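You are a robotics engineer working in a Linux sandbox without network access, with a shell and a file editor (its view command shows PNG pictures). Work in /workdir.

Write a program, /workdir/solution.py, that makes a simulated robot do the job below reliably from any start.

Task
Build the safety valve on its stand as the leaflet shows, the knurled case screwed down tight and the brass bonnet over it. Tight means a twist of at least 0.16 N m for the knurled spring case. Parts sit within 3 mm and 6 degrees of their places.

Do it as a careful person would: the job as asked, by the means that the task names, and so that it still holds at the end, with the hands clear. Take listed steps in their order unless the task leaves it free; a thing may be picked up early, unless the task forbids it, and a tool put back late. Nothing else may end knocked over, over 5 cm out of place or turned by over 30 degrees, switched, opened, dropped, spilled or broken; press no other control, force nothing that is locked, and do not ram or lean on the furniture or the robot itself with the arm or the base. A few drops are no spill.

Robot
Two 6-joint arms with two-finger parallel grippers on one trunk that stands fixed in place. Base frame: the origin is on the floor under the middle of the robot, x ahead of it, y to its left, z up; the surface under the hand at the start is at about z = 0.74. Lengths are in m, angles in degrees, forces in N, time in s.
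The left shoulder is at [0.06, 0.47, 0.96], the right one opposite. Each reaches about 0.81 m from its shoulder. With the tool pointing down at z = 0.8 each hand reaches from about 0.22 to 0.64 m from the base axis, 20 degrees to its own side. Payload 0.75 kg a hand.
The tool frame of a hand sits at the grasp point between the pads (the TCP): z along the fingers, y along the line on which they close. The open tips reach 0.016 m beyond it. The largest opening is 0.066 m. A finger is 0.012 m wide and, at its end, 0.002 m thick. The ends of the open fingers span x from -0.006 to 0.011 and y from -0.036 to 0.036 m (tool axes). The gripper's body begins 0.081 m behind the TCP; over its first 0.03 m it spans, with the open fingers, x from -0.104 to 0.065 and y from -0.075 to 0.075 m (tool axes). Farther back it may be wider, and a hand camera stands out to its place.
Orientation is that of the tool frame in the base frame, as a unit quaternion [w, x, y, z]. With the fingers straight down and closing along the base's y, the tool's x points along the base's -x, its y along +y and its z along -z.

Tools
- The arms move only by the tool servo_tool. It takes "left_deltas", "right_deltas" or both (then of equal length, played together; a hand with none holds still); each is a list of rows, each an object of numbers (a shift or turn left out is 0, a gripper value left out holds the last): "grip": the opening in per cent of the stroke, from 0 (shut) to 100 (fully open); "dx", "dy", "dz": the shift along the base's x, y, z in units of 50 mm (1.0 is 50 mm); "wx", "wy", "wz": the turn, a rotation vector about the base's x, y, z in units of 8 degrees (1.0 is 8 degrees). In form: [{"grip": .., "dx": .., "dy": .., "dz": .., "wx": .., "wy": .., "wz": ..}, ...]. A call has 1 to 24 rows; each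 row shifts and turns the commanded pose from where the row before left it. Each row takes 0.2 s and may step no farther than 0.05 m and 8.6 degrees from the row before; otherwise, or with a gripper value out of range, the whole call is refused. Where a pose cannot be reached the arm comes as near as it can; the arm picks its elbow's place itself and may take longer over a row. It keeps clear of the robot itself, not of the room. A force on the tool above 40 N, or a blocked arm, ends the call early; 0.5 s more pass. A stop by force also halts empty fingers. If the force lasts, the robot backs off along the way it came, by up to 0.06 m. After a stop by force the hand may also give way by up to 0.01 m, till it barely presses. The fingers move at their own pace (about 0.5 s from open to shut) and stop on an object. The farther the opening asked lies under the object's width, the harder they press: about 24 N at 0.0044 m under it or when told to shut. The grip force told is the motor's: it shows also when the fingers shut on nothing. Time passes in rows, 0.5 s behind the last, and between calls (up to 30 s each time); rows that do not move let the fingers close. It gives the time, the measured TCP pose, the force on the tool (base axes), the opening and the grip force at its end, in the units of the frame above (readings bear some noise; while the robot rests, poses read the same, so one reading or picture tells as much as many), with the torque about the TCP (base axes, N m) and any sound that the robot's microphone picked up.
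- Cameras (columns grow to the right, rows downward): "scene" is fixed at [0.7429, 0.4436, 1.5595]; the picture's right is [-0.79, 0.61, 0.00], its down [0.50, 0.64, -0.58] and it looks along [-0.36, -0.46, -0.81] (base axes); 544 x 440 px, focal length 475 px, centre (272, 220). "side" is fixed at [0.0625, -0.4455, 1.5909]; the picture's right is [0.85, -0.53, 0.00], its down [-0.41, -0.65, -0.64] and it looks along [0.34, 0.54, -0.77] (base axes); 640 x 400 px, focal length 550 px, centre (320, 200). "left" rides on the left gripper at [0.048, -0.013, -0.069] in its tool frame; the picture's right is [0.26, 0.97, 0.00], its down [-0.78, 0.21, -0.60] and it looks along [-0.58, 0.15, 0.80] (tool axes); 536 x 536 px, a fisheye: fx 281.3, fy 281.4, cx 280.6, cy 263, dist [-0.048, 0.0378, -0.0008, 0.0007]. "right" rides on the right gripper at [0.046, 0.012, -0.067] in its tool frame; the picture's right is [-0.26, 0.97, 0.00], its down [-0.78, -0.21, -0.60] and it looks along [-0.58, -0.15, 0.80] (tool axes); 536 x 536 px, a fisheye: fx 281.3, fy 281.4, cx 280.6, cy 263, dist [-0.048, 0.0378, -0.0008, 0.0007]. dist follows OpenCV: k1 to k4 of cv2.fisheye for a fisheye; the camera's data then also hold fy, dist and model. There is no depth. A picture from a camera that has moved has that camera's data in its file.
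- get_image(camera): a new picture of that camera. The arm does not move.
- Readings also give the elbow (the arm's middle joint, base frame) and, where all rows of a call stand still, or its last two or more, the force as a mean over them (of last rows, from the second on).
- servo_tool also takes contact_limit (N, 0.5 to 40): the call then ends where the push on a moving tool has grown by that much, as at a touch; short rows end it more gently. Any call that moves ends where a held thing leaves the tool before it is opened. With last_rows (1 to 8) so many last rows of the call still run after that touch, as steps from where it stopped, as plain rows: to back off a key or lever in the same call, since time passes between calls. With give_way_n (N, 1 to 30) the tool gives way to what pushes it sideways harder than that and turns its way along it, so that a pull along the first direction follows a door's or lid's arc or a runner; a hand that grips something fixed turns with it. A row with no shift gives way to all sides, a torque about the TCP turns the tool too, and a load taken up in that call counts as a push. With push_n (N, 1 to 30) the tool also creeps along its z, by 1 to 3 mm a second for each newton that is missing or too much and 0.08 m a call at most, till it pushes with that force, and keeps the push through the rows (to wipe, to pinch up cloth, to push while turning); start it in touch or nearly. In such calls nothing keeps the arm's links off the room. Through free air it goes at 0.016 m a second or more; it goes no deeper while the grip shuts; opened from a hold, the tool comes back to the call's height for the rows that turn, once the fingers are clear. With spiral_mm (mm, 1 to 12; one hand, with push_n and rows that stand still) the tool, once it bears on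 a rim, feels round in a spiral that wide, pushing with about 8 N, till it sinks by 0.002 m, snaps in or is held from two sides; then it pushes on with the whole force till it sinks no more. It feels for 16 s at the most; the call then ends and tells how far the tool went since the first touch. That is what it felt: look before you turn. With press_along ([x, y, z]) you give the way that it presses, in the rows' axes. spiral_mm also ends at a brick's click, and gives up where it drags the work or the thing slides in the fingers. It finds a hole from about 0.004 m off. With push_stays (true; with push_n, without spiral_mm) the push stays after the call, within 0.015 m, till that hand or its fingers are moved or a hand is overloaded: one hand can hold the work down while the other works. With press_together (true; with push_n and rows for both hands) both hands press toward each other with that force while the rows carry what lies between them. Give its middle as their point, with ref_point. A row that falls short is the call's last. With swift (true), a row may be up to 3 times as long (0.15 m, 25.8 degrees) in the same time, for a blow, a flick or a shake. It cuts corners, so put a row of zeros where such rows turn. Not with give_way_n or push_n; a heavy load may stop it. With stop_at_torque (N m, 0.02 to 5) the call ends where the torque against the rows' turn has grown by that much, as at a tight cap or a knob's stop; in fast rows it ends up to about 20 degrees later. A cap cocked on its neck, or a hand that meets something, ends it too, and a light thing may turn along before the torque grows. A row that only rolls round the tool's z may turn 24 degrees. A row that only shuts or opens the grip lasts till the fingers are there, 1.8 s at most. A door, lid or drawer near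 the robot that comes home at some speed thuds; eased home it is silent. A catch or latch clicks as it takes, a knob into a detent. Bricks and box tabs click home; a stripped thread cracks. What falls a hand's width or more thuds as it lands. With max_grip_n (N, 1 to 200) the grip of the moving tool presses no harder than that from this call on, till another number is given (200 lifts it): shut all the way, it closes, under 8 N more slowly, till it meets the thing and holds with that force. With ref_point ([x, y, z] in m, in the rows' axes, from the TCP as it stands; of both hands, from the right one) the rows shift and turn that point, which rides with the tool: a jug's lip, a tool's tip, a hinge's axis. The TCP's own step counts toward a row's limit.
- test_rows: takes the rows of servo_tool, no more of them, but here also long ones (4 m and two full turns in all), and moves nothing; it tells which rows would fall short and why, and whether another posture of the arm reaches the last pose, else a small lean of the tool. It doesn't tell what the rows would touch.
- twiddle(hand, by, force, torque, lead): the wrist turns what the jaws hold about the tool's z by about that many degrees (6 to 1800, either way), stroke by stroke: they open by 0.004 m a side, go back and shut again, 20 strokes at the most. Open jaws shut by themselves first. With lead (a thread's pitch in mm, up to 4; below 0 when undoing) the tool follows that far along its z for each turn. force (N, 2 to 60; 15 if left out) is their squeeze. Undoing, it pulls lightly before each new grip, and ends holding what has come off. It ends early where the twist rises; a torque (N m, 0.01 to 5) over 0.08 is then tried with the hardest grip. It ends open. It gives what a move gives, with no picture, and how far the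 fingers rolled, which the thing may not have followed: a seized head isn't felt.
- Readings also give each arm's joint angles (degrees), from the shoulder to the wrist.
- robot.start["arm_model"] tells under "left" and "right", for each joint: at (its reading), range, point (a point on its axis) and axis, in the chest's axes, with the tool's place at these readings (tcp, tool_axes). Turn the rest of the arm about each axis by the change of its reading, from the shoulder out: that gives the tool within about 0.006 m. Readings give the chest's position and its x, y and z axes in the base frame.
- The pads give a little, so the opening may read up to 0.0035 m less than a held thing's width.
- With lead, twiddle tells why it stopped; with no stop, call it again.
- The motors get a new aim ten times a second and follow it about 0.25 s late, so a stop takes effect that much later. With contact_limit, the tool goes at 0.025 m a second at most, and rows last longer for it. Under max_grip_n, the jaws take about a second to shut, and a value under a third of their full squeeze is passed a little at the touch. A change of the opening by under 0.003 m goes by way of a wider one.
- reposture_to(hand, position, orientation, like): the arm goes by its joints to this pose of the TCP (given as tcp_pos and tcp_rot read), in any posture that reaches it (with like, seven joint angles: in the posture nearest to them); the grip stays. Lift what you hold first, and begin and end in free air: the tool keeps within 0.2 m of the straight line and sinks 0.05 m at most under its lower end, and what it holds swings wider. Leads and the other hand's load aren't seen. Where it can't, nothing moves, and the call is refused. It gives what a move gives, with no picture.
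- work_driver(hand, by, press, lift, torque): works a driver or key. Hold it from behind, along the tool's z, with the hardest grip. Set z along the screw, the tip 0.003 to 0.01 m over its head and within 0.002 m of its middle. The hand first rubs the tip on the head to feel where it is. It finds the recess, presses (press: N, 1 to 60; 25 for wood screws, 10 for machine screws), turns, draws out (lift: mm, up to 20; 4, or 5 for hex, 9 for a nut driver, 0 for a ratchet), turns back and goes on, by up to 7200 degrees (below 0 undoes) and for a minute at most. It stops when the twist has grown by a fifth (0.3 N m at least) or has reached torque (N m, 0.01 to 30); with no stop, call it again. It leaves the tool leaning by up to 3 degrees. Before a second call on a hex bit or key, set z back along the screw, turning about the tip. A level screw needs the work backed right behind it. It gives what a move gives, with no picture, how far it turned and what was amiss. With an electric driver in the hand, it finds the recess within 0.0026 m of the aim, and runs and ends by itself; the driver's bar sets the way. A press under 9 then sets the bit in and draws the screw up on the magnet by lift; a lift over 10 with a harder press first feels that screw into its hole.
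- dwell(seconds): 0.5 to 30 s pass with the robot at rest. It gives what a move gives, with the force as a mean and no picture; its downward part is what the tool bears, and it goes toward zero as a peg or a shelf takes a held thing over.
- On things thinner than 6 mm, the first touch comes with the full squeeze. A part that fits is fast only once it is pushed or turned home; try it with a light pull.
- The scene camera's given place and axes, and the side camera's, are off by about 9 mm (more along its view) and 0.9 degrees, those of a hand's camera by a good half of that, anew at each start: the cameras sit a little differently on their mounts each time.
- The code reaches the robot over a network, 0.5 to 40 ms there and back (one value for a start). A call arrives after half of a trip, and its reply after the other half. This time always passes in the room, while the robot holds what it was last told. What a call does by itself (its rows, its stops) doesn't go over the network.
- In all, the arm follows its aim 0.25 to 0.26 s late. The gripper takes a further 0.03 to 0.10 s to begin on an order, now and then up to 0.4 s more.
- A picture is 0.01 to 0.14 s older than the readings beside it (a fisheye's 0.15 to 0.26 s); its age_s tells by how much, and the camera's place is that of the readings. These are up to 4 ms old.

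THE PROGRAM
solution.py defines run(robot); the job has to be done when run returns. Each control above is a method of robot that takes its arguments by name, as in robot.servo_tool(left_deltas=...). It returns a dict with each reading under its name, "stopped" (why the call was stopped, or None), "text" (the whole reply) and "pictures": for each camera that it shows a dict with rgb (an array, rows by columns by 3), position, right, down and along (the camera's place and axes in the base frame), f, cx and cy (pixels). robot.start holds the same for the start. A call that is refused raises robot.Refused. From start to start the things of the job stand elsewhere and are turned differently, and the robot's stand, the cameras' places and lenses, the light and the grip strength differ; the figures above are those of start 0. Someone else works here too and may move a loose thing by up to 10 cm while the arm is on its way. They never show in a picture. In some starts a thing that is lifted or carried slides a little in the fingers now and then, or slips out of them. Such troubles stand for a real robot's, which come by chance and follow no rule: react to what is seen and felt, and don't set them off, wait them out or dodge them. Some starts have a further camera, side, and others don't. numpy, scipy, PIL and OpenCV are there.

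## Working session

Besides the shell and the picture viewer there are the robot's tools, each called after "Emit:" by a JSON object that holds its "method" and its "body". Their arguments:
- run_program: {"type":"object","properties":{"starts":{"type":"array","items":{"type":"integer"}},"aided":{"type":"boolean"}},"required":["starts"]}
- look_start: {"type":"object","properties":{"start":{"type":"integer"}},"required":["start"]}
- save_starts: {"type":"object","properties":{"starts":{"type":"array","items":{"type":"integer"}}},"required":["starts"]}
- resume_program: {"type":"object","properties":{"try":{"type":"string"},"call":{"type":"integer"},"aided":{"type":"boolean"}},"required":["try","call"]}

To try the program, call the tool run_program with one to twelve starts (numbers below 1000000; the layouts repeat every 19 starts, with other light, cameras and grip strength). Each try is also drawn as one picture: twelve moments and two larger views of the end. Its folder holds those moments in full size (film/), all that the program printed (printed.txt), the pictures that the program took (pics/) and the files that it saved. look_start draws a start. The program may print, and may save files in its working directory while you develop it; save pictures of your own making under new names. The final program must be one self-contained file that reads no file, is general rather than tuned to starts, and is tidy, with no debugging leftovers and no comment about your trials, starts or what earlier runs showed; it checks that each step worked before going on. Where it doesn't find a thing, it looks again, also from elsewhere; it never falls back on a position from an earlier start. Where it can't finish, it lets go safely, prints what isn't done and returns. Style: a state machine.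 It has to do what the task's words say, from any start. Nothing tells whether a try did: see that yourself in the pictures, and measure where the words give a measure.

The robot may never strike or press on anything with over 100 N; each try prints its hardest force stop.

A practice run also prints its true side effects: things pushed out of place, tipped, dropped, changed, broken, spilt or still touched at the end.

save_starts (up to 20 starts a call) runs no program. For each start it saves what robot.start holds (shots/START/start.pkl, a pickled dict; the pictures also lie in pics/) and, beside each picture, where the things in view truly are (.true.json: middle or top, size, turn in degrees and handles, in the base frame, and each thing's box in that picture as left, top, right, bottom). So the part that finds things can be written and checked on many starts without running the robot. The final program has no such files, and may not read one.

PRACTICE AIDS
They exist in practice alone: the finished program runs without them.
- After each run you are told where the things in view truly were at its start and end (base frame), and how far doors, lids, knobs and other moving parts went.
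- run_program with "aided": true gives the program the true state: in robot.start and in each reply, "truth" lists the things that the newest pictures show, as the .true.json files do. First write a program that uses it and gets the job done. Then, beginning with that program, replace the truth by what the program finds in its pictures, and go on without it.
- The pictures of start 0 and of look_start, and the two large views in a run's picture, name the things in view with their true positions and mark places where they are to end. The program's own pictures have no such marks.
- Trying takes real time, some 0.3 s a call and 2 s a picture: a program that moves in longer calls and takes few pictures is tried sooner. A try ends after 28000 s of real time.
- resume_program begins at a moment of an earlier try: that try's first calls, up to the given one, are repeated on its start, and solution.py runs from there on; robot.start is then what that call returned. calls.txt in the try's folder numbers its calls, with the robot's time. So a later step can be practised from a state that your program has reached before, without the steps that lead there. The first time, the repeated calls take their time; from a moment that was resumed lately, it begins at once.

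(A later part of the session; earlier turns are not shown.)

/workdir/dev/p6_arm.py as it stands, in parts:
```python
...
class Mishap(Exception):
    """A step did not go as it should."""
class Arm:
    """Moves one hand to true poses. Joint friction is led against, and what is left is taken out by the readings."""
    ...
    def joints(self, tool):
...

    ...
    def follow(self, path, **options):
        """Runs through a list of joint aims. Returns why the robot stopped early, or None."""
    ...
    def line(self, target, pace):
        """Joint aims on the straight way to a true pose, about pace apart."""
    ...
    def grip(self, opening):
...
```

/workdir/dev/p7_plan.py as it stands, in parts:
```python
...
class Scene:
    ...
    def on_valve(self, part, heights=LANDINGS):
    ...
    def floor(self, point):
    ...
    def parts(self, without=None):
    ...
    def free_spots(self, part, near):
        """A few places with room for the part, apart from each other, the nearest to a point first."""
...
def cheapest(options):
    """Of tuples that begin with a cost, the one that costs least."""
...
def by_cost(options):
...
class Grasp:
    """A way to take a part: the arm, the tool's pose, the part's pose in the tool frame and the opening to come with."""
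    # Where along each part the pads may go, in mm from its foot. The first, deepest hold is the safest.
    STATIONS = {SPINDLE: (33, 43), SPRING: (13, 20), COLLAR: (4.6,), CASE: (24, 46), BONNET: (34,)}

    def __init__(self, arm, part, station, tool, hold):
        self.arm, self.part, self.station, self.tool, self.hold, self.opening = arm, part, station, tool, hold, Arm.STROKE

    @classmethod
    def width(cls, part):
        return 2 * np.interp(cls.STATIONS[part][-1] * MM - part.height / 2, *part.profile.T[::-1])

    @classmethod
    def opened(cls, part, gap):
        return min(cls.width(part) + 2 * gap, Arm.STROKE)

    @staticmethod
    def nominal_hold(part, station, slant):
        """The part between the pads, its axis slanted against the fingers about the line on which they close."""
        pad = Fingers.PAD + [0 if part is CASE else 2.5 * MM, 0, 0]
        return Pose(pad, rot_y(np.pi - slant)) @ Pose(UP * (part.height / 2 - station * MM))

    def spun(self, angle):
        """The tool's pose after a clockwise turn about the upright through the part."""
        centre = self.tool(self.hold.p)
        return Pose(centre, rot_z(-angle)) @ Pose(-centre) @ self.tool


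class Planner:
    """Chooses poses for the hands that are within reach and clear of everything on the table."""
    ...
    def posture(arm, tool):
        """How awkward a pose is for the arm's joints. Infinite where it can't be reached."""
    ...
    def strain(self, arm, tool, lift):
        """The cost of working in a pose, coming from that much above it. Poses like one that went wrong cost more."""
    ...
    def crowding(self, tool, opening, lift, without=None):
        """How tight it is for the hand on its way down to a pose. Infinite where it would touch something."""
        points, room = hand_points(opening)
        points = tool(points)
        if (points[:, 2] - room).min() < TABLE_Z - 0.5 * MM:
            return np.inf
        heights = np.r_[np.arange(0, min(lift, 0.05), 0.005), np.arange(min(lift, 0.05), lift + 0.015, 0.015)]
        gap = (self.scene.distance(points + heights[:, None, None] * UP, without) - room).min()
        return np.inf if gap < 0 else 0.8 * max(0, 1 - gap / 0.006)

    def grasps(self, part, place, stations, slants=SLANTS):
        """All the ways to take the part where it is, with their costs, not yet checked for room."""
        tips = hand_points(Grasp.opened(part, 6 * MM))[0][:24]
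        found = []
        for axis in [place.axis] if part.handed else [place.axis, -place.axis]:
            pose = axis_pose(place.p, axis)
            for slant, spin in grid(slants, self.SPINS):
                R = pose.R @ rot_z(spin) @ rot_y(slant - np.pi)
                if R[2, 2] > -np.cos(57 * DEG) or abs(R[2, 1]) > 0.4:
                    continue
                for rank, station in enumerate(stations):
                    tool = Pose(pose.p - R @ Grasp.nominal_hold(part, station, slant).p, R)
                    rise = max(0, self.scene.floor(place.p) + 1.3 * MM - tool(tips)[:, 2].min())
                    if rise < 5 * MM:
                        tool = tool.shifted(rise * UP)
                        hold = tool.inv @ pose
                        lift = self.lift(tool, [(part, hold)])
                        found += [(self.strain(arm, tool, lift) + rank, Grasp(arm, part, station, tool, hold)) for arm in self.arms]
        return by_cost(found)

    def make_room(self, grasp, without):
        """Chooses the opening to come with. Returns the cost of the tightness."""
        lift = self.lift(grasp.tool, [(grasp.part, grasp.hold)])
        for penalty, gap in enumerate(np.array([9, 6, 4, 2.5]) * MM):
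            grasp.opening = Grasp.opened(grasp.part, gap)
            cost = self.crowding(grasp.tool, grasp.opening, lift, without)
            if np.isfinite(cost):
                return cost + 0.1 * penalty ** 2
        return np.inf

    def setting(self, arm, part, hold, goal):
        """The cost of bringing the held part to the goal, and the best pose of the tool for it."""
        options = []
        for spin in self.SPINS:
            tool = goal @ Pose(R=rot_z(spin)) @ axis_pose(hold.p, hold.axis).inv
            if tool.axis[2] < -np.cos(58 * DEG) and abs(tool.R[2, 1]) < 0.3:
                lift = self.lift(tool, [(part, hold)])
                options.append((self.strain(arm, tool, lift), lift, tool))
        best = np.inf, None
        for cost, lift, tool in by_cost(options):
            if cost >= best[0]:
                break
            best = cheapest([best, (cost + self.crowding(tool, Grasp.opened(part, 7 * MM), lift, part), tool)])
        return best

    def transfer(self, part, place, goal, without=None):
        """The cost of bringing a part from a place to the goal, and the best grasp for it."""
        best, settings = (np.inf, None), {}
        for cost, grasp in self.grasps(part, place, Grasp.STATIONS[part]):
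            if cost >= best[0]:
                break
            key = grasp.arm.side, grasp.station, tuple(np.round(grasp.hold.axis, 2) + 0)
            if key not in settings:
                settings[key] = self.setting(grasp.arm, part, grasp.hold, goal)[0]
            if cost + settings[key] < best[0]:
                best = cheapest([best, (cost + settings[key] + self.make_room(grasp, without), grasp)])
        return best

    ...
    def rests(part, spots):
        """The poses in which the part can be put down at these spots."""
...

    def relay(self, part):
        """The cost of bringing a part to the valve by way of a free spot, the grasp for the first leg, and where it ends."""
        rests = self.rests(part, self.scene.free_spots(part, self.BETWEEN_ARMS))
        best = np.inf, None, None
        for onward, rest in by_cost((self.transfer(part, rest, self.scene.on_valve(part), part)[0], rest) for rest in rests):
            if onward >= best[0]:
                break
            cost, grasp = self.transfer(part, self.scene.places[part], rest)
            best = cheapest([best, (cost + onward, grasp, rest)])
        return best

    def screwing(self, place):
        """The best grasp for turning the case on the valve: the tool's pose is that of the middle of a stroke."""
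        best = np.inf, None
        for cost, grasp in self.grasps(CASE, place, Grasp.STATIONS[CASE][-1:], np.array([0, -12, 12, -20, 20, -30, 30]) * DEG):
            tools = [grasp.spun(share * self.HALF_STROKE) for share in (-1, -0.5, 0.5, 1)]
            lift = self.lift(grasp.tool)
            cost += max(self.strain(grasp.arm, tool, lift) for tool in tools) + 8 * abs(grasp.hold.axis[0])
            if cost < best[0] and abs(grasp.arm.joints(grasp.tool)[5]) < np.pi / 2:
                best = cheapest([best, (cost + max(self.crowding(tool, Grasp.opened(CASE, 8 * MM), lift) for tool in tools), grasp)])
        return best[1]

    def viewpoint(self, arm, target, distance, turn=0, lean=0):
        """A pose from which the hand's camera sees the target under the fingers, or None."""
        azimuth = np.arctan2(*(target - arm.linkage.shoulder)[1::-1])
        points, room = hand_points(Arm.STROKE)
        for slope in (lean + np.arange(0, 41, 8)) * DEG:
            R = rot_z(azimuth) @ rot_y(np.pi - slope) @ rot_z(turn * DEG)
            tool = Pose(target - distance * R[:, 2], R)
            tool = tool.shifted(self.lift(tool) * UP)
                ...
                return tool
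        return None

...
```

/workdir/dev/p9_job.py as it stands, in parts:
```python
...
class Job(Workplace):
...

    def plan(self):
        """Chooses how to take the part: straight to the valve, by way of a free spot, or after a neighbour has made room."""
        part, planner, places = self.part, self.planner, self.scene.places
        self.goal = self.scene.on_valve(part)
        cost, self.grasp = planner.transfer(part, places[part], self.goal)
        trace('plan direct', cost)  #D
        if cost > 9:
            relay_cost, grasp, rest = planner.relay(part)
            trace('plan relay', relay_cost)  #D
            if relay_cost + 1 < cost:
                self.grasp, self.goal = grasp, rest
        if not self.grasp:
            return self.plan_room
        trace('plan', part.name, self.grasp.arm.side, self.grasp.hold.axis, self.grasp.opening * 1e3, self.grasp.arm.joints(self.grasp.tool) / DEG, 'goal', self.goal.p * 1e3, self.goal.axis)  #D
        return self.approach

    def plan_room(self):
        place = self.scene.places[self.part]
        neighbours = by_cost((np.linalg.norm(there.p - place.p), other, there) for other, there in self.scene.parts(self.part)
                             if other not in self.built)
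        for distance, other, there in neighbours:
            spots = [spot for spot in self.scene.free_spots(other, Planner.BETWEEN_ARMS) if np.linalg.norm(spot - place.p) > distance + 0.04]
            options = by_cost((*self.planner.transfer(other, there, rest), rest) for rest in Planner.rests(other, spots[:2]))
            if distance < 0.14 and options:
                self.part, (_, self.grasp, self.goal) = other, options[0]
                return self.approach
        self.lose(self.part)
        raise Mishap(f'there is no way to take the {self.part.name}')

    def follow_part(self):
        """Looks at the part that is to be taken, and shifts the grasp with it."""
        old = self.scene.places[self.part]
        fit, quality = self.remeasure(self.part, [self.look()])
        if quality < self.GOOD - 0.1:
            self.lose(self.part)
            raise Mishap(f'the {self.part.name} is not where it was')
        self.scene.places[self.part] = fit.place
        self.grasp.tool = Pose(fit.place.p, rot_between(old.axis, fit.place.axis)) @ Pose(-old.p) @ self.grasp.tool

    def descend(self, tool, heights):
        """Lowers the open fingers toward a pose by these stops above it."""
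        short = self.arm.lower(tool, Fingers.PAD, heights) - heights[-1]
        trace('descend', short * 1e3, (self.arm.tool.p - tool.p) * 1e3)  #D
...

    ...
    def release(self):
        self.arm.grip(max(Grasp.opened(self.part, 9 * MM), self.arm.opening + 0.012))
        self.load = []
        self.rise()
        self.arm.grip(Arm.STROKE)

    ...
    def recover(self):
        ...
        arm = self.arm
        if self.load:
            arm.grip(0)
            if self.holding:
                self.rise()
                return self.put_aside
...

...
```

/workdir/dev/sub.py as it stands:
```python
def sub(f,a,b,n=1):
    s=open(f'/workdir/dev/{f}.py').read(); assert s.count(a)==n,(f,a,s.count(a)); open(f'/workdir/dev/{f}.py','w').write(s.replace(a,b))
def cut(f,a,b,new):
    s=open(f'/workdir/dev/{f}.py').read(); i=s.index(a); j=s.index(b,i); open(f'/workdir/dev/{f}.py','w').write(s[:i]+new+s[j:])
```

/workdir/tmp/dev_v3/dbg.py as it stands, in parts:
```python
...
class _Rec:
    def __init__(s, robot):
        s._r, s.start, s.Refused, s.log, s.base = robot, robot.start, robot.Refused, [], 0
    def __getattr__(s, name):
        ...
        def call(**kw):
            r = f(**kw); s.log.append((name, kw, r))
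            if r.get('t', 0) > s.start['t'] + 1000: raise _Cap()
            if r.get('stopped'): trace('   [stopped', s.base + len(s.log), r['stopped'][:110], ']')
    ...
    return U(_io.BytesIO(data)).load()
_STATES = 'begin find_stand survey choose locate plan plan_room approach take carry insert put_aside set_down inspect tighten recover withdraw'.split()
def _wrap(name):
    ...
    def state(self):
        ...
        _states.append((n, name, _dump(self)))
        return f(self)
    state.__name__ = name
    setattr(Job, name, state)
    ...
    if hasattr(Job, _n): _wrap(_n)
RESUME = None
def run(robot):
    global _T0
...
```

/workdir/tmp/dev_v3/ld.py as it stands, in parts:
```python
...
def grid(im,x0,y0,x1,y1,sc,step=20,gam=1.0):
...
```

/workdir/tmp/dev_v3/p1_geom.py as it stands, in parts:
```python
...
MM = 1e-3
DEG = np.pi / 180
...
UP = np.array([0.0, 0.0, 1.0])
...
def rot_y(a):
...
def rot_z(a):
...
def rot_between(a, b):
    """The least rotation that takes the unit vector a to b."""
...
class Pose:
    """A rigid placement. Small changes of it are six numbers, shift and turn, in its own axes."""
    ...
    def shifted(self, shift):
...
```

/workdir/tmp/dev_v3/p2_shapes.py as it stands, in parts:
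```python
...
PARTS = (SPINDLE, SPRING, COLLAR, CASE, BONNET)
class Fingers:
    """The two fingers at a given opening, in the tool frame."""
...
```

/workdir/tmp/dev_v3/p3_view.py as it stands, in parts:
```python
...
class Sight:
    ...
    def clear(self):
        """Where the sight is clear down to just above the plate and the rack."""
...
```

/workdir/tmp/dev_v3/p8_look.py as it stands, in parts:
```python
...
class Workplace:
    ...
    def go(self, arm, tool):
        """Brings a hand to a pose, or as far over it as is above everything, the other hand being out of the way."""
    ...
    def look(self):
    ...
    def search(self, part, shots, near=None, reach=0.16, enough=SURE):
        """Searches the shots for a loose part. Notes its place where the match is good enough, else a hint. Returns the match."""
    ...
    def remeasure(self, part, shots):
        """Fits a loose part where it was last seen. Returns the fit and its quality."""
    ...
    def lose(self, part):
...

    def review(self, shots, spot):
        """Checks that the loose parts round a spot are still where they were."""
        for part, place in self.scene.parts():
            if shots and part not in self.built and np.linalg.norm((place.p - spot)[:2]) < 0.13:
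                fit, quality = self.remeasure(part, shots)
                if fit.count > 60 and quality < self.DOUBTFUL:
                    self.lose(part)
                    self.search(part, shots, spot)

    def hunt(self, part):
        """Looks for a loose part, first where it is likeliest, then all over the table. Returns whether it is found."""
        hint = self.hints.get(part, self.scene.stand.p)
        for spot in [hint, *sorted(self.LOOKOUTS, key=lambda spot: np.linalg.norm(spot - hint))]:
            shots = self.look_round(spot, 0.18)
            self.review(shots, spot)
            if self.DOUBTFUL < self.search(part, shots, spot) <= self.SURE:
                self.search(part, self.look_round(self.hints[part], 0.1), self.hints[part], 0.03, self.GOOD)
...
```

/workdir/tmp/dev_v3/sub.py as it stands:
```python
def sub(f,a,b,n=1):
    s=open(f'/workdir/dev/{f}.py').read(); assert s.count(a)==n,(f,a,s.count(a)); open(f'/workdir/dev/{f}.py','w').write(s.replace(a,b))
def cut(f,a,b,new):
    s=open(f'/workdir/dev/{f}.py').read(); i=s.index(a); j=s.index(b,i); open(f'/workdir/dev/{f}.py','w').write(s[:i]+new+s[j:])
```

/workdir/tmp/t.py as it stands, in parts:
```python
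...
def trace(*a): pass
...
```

```bash
cd /workdir; python3 - <<'E'
exec(open('dev/sub.py').read())
sub('p7_plan','''tool, hold, Arm.STROKE

''','''tool, hold, Arm.STROKE
        self.tightness = None

''')
sub('p7_plan','self.arm, self.part, self.station, self.tool, self.hold, self.opening = arm, part, station, tool, hold, Arm.STROKE\n        self.tightness = None','self.arm, self.part, self.station, self.tool, self.hold = arm, part, station, tool, hold\n        self.opening = self.tightness = None')
cut('p7_plan','    def make_room(','    def setting(','''    def make_room(self, grasp, without=None):
        """Chooses the opening to come with, once for each grasp. Returns the cost of the tightness."""
        if grasp.tightness is None:
            lift = self.lift(grasp.tool, [(grasp.part, grasp.hold)])
            for penalty, gap in enumerate(np.array([9, 6, 4, 2.5]) * MM):
                grasp.opening = Grasp.opened(grasp.part, gap)
                grasp.tightness = self.crowding(grasp.tool, grasp.opening, lift, without) + 0.1 * penalty ** 2
                if np.isfinite(grasp.tightness):
                    break
        return grasp.tightness

''')
sub('p7_plan','''    def grasps(self, part, place, stations, slants=SLANTS):
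        """All the ways to take the part where it is, with their costs, not yet checked for room."""
''','''    def grasps(self, part, place, stations=None, slants=SLANTS):
        """All the ways to take the part where it is, with their costs, not yet checked for room."""
''')
sub('p7_plan','enumerate(stations):','enumerate(stations or Grasp.STATIONS[part]):')
sub('p7_plan','''        heights = np.r_[np.arange(0, min(lift, 0.05), 0.005), np.arange(min(lift, 0.05), lift + 0.015, 0.015)]
        gap = (self.scene.distance(points + heights[:, None, None] * UP, without) - room).min()
''','''        gap = (self.scene.distance(points, without) - room).min()
        if gap >= 0:
            heights = np.r_[np.arange(0, min(lift, 0.05), 0.005), np.arange(min(lift, 0.05), lift + 0.015, 0.015)]
            gap = (self.scene.distance(points + heights[:, None, None] * UP, without) - room).min()
''')
cut('p7_plan','    def transfer(','    @staticmethod\n    def rests','''    def transfer(self, grasps, goal, without=None, worst=np.inf):
        """The cost of bringing a part to the goal, and the best of these grasps for it; None where all cost the worst or more."""
        best, settings = (worst, None), {}
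        for cost, grasp in grasps:
            if cost >= best[0]:
                break
            key = grasp.arm.side, grasp.station, tuple(np.round(grasp.hold.axis, 2) + 0)
            if cost + settings.get(key, 0) < best[0] and cost + self.make_room(grasp, without) < best[0]:
                if key not in settings:
                    settings[key] = self.setting(grasp.arm, grasp.part, grasp.hold, goal)[0]
                best = cheapest([best, (cost + settings[key] + grasp.tightness, grasp)])
        return best

''')
cut('p7_plan','    def relay(','    def screwing(','''    def relay(self, part, grasps, worst):
        """The best of these grasps for bringing a part to a free spot on its way to the valve, and how it is to rest there."""
        best = worst, None, None
        for rest in self.rests(part, self.scene.free_spots(part, self.BETWEEN_ARMS)):
            cost, grasp = self.transfer(grasps, rest, worst=best[0])
            if grasp:
                onward, possible = self.transfer(self.grasps(part, rest), self.scene.on_valve(part), part, best[0] - cost)
                best = (cost + onward, grasp, rest) if possible else best
        return best[1:]

    def shove(self, part):
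        """The best way to push a part to where it has more room: an arm, and its tool's first and last poses."""
        place, options = self.scene.places[part], []
        skin, steps = place(part.rims[:, :3]), np.array([0.012, 0.025, 0.04, 0.055])
        for way in (rot_z(heading)[:, 0] for heading in self.SPINS):
            if self.scene.distance(skin + 1.5 * MM * UP + steps[:, None, None] * way, part).min() <= 0:
                continue
            gain = min(self.scene.distance(place.p + steps[-1] * way + 0.03 * UP, part), 0.06)
            for gap in (0.009, 0.02):
                tip = place.p + way * (((skin - place.p) @ way).min() - gap)
                tip[2] = max(self.scene.floor(tip + step * way) for step in (-0.006, *steps)) + 4 * MM
                for arm in self.arms:
                    for slope, turn in grid([0, 15, 30], range(-135, 136, 45)) * DEG:
                        R = self.leaning(arm, tip, slope, turn)
                        start = Pose(tip - R @ Fingers.TIP, R)
                        cost = self.strain(arm, start, self.lift(start)) + self.posture(arm, start.shifted(way * (gap + steps[-1])))
                        options.append((cost - 150 * gain, arm, start, [start.shifted(way * (gap + step)) for step in steps]))
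        for _, arm, start, onward in by_cost(options):
            if np.isfinite(self.crowding(start, 0.0, self.lift(start))) \\
                    and all(np.isfinite(self.crowding(tool, 0.0, self.lift(tool), part)) for tool in onward):
                return arm, start, onward[-1]
        raise Mishap(f'there is no way to take the {part.name}')

''')
sub('p7_plan','''    def viewpoint(self''','''    @staticmethod
    def leaning(arm, target, slope, turn):
        """The tool's axes when it points down, leaning away from its shoulder by the slope, and rolled by the turn."""
        return rot_z(np.arctan2(*(target - arm.linkage.shoulder)[1::-1])) @ rot_y(np.pi - slope) @ rot_z(turn)

    def viewpoint(self''')
sub('p7_plan','''        azimuth = np.arctan2(*(target - arm.linkage.shoulder)[1::-1])
''','')
sub('p7_plan','R = rot_z(azimuth) @ rot_y(np.pi - slope) @ rot_z(turn * DEG)','R = self.leaning(arm, target, slope, turn * DEG)')
cut('p9_job','    def plan(self):','    def follow_part(self):','''    def plan(self):
        """Chooses how to take the part: straight to the valve, by way of a free spot, or after room has been made."""
        part, planner = self.part, self.planner
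        grasps, self.goal = planner.grasps(part, self.scene.places[part]), self.scene.on_valve(part)
        cost, self.grasp = planner.transfer(grasps, self.goal)
        trace('plan direct', cost)  #D
        if cost > 9:
            grasp, rest = planner.relay(part, grasps, cost - 1)
            if grasp:
                self.grasp, self.goal = grasp, rest
        if not self.grasp:
            return self.move_neighbour
        trace('plan', part.name, self.grasp.arm.side, self.grasp.hold.axis, self.grasp.station, self.grasp.opening * 1e3, self.grasp.arm.joints(self.grasp.tool) / DEG, 'goal', self.goal.p * 1e3, self.goal.axis)  #D
        return self.approach

    def move_neighbour(self):
        """Plans to take away a loose part that leaves the fingers no room."""
        planner, place = self.planner, self.scene.places[self.part]
        for other, there in self.scene.parts(self.part):
            distance = np.linalg.norm(there.p - place.p)
            if other in self.built or distance > 0.14 \\
                    or not any(np.isfinite(planner.make_room(grasp, other)) for _, grasp in planner.grasps(self.part, place)):
                continue
            spots = [spot for spot in self.scene.free_spots(other, Planner.BETWEEN_ARMS) if np.linalg.norm(spot - place.p) > distance + 0.04]
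            grasps = planner.grasps(other, there)
            options = by_cost((*planner.transfer(grasps, rest), rest) for rest in Planner.rests(other, spots[:2]))
            if options:
                self.part, (_, self.grasp, self.goal) = other, options[0]
                return self.approach
        return self.shove

    def shove(self):
        """Pushes a part that can't be taken where it lies into the open, with the fingers shut."""
        try:
            arm, start, end = self.planner.shove(self.part)
        finally:
            self.lose(self.part)
        self.go(arm, start)
        self.look()
        arm.grip(0)
        self.descend(start, (0.06, 0.03, 0.012, 0))
        arm.follow(arm.line(end, 3 * MM), contact_limit=14)
        self.planner.failed.append(start)
        self.release()
        return self.choose

''')
cut('p9_job','    def follow_part(self):','    def descend(','''    def follow_part(self):
        """Looks at the part that is to be taken, and shifts the grasp with it. Its neighbours must not have moved."""
        old, shots = self.scene.places[self.part], [self.look()]
        fit, quality = self.remeasure(self.part, shots)
        if quality < self.GOOD - 0.1:
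            self.lose(self.part)
            raise Mishap(f'the {self.part.name} is not where it was')
        self.scene.places[self.part] = fit.place
        self.grasp.tool = Pose(fit.place.p, rot_between(old.axis, fit.place.axis)) @ Pose(-old.p) @ self.grasp.tool
        for part in self.review(shots, old.p):
            raise Mishap(f'the {part.name} is not where it was')

''')
cut('p8_look','    def review(self','    def hunt(','''    def review(self, shots, spot):
        """Checks that the loose parts round a spot are still where they were. Returns those that are not."""
        gone = []
        for part, place in self.scene.parts():
            if shots and part not in self.built and np.linalg.norm((place.p - spot)[:2]) < 0.15:
                fit, quality = self.remeasure(part, shots)
                if fit.count > 50 and quality < self.DOUBTFUL:
                    self.lose(part)
                    gone.append(part)
        return gone

''')
sub('p8_look','''            self.review(shots, spot)
''','''            for other in self.review(shots, spot):
                self.search(other, shots, spot)
''')
sub('p9_job','''        self.arm.grip(max(Grasp.opened(self.part, 9 * MM), self.arm.opening + 0.012))
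        self.load = []
''','''        if self.load:
            self.arm.grip(max(Grasp.opened(self.part, 9 * MM), self.arm.opening + 0.012))
        self.load = []
''')
sub('dbg','plan plan_room approach','plan move_neighbour shove approach')
sub('dbg',"""            r = f(**kw); s.log.append((name, kw, r))
""","""            side = next((k for k in kw if k.endswith('_deltas')), None)
            if s.drop is not None and side and len(kw[side]) >= 3:
                rows = [dict(w) for w in kw[side]]; i = min(int(s.drop[0] * len(rows)), len(rows) - 1)
                rows[i]['grip'] = s.drop[1]; kw = {**kw, side: rows}; s.drop = None; trace('INJECTED drop')
                f(**kw); r = f(**{side: [{'grip': 0}]}); s.log.append((name, kw, r)); s.log.append((name, {side: [{'grip': 0}]}, r)); return r
            r = f(**kw); s.log.append((name, kw, r))
""")
sub('dbg',"s.log, s.base = robot, robot.start, robot.Refused, [], 0","s.log, s.base, s.drop = robot, robot.start, robot.Refused, [], 0, None")
sub('dbg',"s.start['t'] + 1000","s.start['t'] + CAP")
sub('dbg',"RESUME = None\n","RESUME, CAP, INJECT = None, 1100, {}\n")
sub('dbg',"""        return f(self)
""","""        todo = INJECT.get(self.part.name) if self.part else None
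        if todo and name == todo[0][0]: self.robot.drop = (todo.pop(0)[1], min(100, (Grasp.width(self.part) + 0.014) / 0.066 * 100))
        return f(self)
""")
E
cat > dev/inj.py <<'E'

CAP = 1700
import random as _rnd
_inner = run
def run(robot):
    _rnd.seed(str(robot.start['left_tcp_pos']) + str(robot.start['right_joint angles']))
    INJECT.clear(); INJECT.update({p.name: [_rnd.choice([('take', .7), ('take', .95), ('carry', .3), ('carry', .5), ('carry', .7)])] for p in PARTS})
    _inner(robot)
E
sed -i 's/nxt=nxt if nxt.__name__==.approach. else nxt();res=/nxt=nxt if nxt.__name__=="approach" else nxt();res="shove "+str(P.shove(part)[0].side) if nxt.__name__=="shove" else /; s/<420/<200/' tmp/t.py
(python3 tmp/t.py 1 > tmp/o1 & python3 tmp/t.py 2 > tmp/o2; wait); cat tmp/o1 tmp/o2 | grep -v 'direct [01]s' | sort -k2,3 | cut -c1-120; cat tmp/o1 tmp/o2 | wc -l
```

```text
1 bonnet tilt 90 [-147.8   -95.71   29.  ] [0.25 0.04] yaw -172 relay 11s
12 bonnet tilt 90 [ 202.19 -214.42   29.  ] [ 0.61 -0.18] yaw 83 relay 11s
12 bonnet tilt 90 [-39.65 -28.17  39.  ] [0.36 0.  ] yaw -38 NONE 2s
18 bonnet tilt 90 [89.48  2.05 29.  ] [0.49 0.03] yaw -172 relay 9s
4 bonnet tilt 90 [-90.35  14.08  29.  ] [0.31 0.04] yaw 4 relay 8s
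5 bonnet tilt 90 [ 25.66 -55.9   39.  ] [ 0.43 -0.03] yaw 64 relay 7s
6 bonnet tilt 90 [  8.31 -44.74  39.  ] [ 0.42 -0.12] yaw -165 shove right 0s
8 bonnet tilt 90 [ 25.24 -53.59  39.  ] [ 0.43 -0.13] yaw 10 relay 5s
8 bonnet tilt 90 [202.01  54.93  29.  ] [ 0.61 -0.02] yaw 23 relay 3s
15 collar tilt 90 [37.54 19.15 21.3 ] [0.44 0.04] yaw 135 shove left 1s
16 collar tilt 90 [ 26.4  -34.71  21.3 ] [ 0.43 -0.01] yaw -128 shove right 0s
3 collar tilt 90 [ 7.72 37.86 21.3 ] [0.46 0.11] yaw -164 shove left 1s
8 collar tilt 90 [  9.51 -39.41  21.3 ] [ 0.41 -0.12] yaw 152 shove right 2s
10 spindle tilt 98 [95.59 48.27  8.99] [0.5  0.02] yaw -67 relay 11s
11 spindle tilt 98 [   5.69 -100.65    8.99] [ 0.36 -0.13] yaw -124 relay 8s
18 spindle tilt 98 [-71.59  47.87   8.99] [0.33 0.07] yaw 54 relay 17s
2 spindle tilt 98 [  26.33 -160.19    8.99] [ 0.38 -0.13] yaw -42 relay 10s
3 spindle tilt 98 [   0.78 -123.12    8.99] [ 0.45 -0.05] yaw 47 relay 9s
4 spindle tilt 98 [  -0.31 -108.32    8.99] [ 0.4  -0.08] yaw 53 room spring 1s
4 spindle tilt 98 [  28.02 -151.07    8.99] [ 0.43 -0.12] yaw 13 relay 12s
8 spindle tilt 98 [-81.77 -61.88   8.99] [ 0.32 -0.14] yaw -117 relay 11s
8 spindle tilt 98 [-82.33 -89.38   8.99] [ 0.32 -0.16] yaw -159 relay 10s
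0 spring case tilt 180 [-79.26 -82.61  30.5 ] [ 0.37 -0.01] yaw -8 relay 15s
10 spring case tilt 90 [-51.16 -91.67  19.9 ] [ 0.36 -0.12] yaw -10 relay 15s
2 spring case tilt 90 [117.61 -44.61  19.9 ] [ 0.47 -0.02] yaw -94 relay 13s
4 spring case tilt 90 [ 78.13 -29.99  19.9 ] [ 0.48 -0.  ] yaw 139 relay 14s
1 spring tilt 90 [ 34.23 -26.36  18.1 ] [0.43 0.1 ] yaw -143 shove left 2s
10 spring tilt 90 [ 39.55 -49.44  18.1 ] [ 0.45 -0.08] yaw -19 relay 23s
15 spring tilt 90 [-22.96  77.25   8.1 ] [0.38 0.1 ] yaw 145 relay 25s
18 spring tilt 90 [ 77.7  -39.48   8.1 ] [ 0.48 -0.01] yaw -39 relay 30s
18 spring tilt 90 [ 86.92 -67.28   8.1 ] [ 0.49 -0.03] yaw 38 direct 9s
8 spring tilt 90 [-26.79 114.19   8.1 ] [0.38 0.04] yaw 8 shove left 1s
99
```

```bash
cd /workdir; ls; ls dev runs | head -100; wc -l dev/p[0-9]*.py; cat dev/build.sh
```

```text
dev
pics
runs
shots
solution.py
start0
tmp
dev:
base0.py
build.sh
calls.py
dbg.py
ds.py
fing.py
inj.py
ld.py
lib.py
p1_geom.py
p2_shapes.py
p3_view.py
p4_kin.py
p5_find.py
p6_arm.py
p7_plan.py
p8_look.py
p9_job.py
plot.py
replay.py
res_state.py
resume.py
showhold.py
sub.py
tr.sh
truth.py
vis0.py
x1.py
x2.py
x3.py
xa.py

runs:
002_start12
003_start0
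004_start0
004_start1
005_start0
006_start0
007_start12
007_start16
007_start2
007_start6
008_start2
009_start2
010_start0
011_start0
012_start2
013_start0
014_start0
015_start0
016_start0
017_start2
017_start3
018_start12
018_start2
020_start12
021_start1
021_start13
021_start15
021_start4
021_start5
021_start6
  112 dev/p1_geom.py
  233 dev/p2_shapes.py
  184 dev/p3_view.py
  101 dev/p4_kin.py
  177 dev/p5_find.py
  139 dev/p6_arm.py
  287 dev/p7_plan.py
  149 dev/p8_look.py
  412 dev/p9_job.py
 1794 total
#!/bin/sh
# usage: dev/build.sh [extra files appended after the modules]; with no extras, the #D lines are stripped
cd /workdir
if [ $# -eq 0 ]; then cat dev/p[0-9]*.py | grep -v '#D$' > solution.py; else cat dev/p[0-9]*.py "$@" > solution.py; fi
python3 -m py_compile solution.py; rm -rf __pycache__; wc -l solution.py
```

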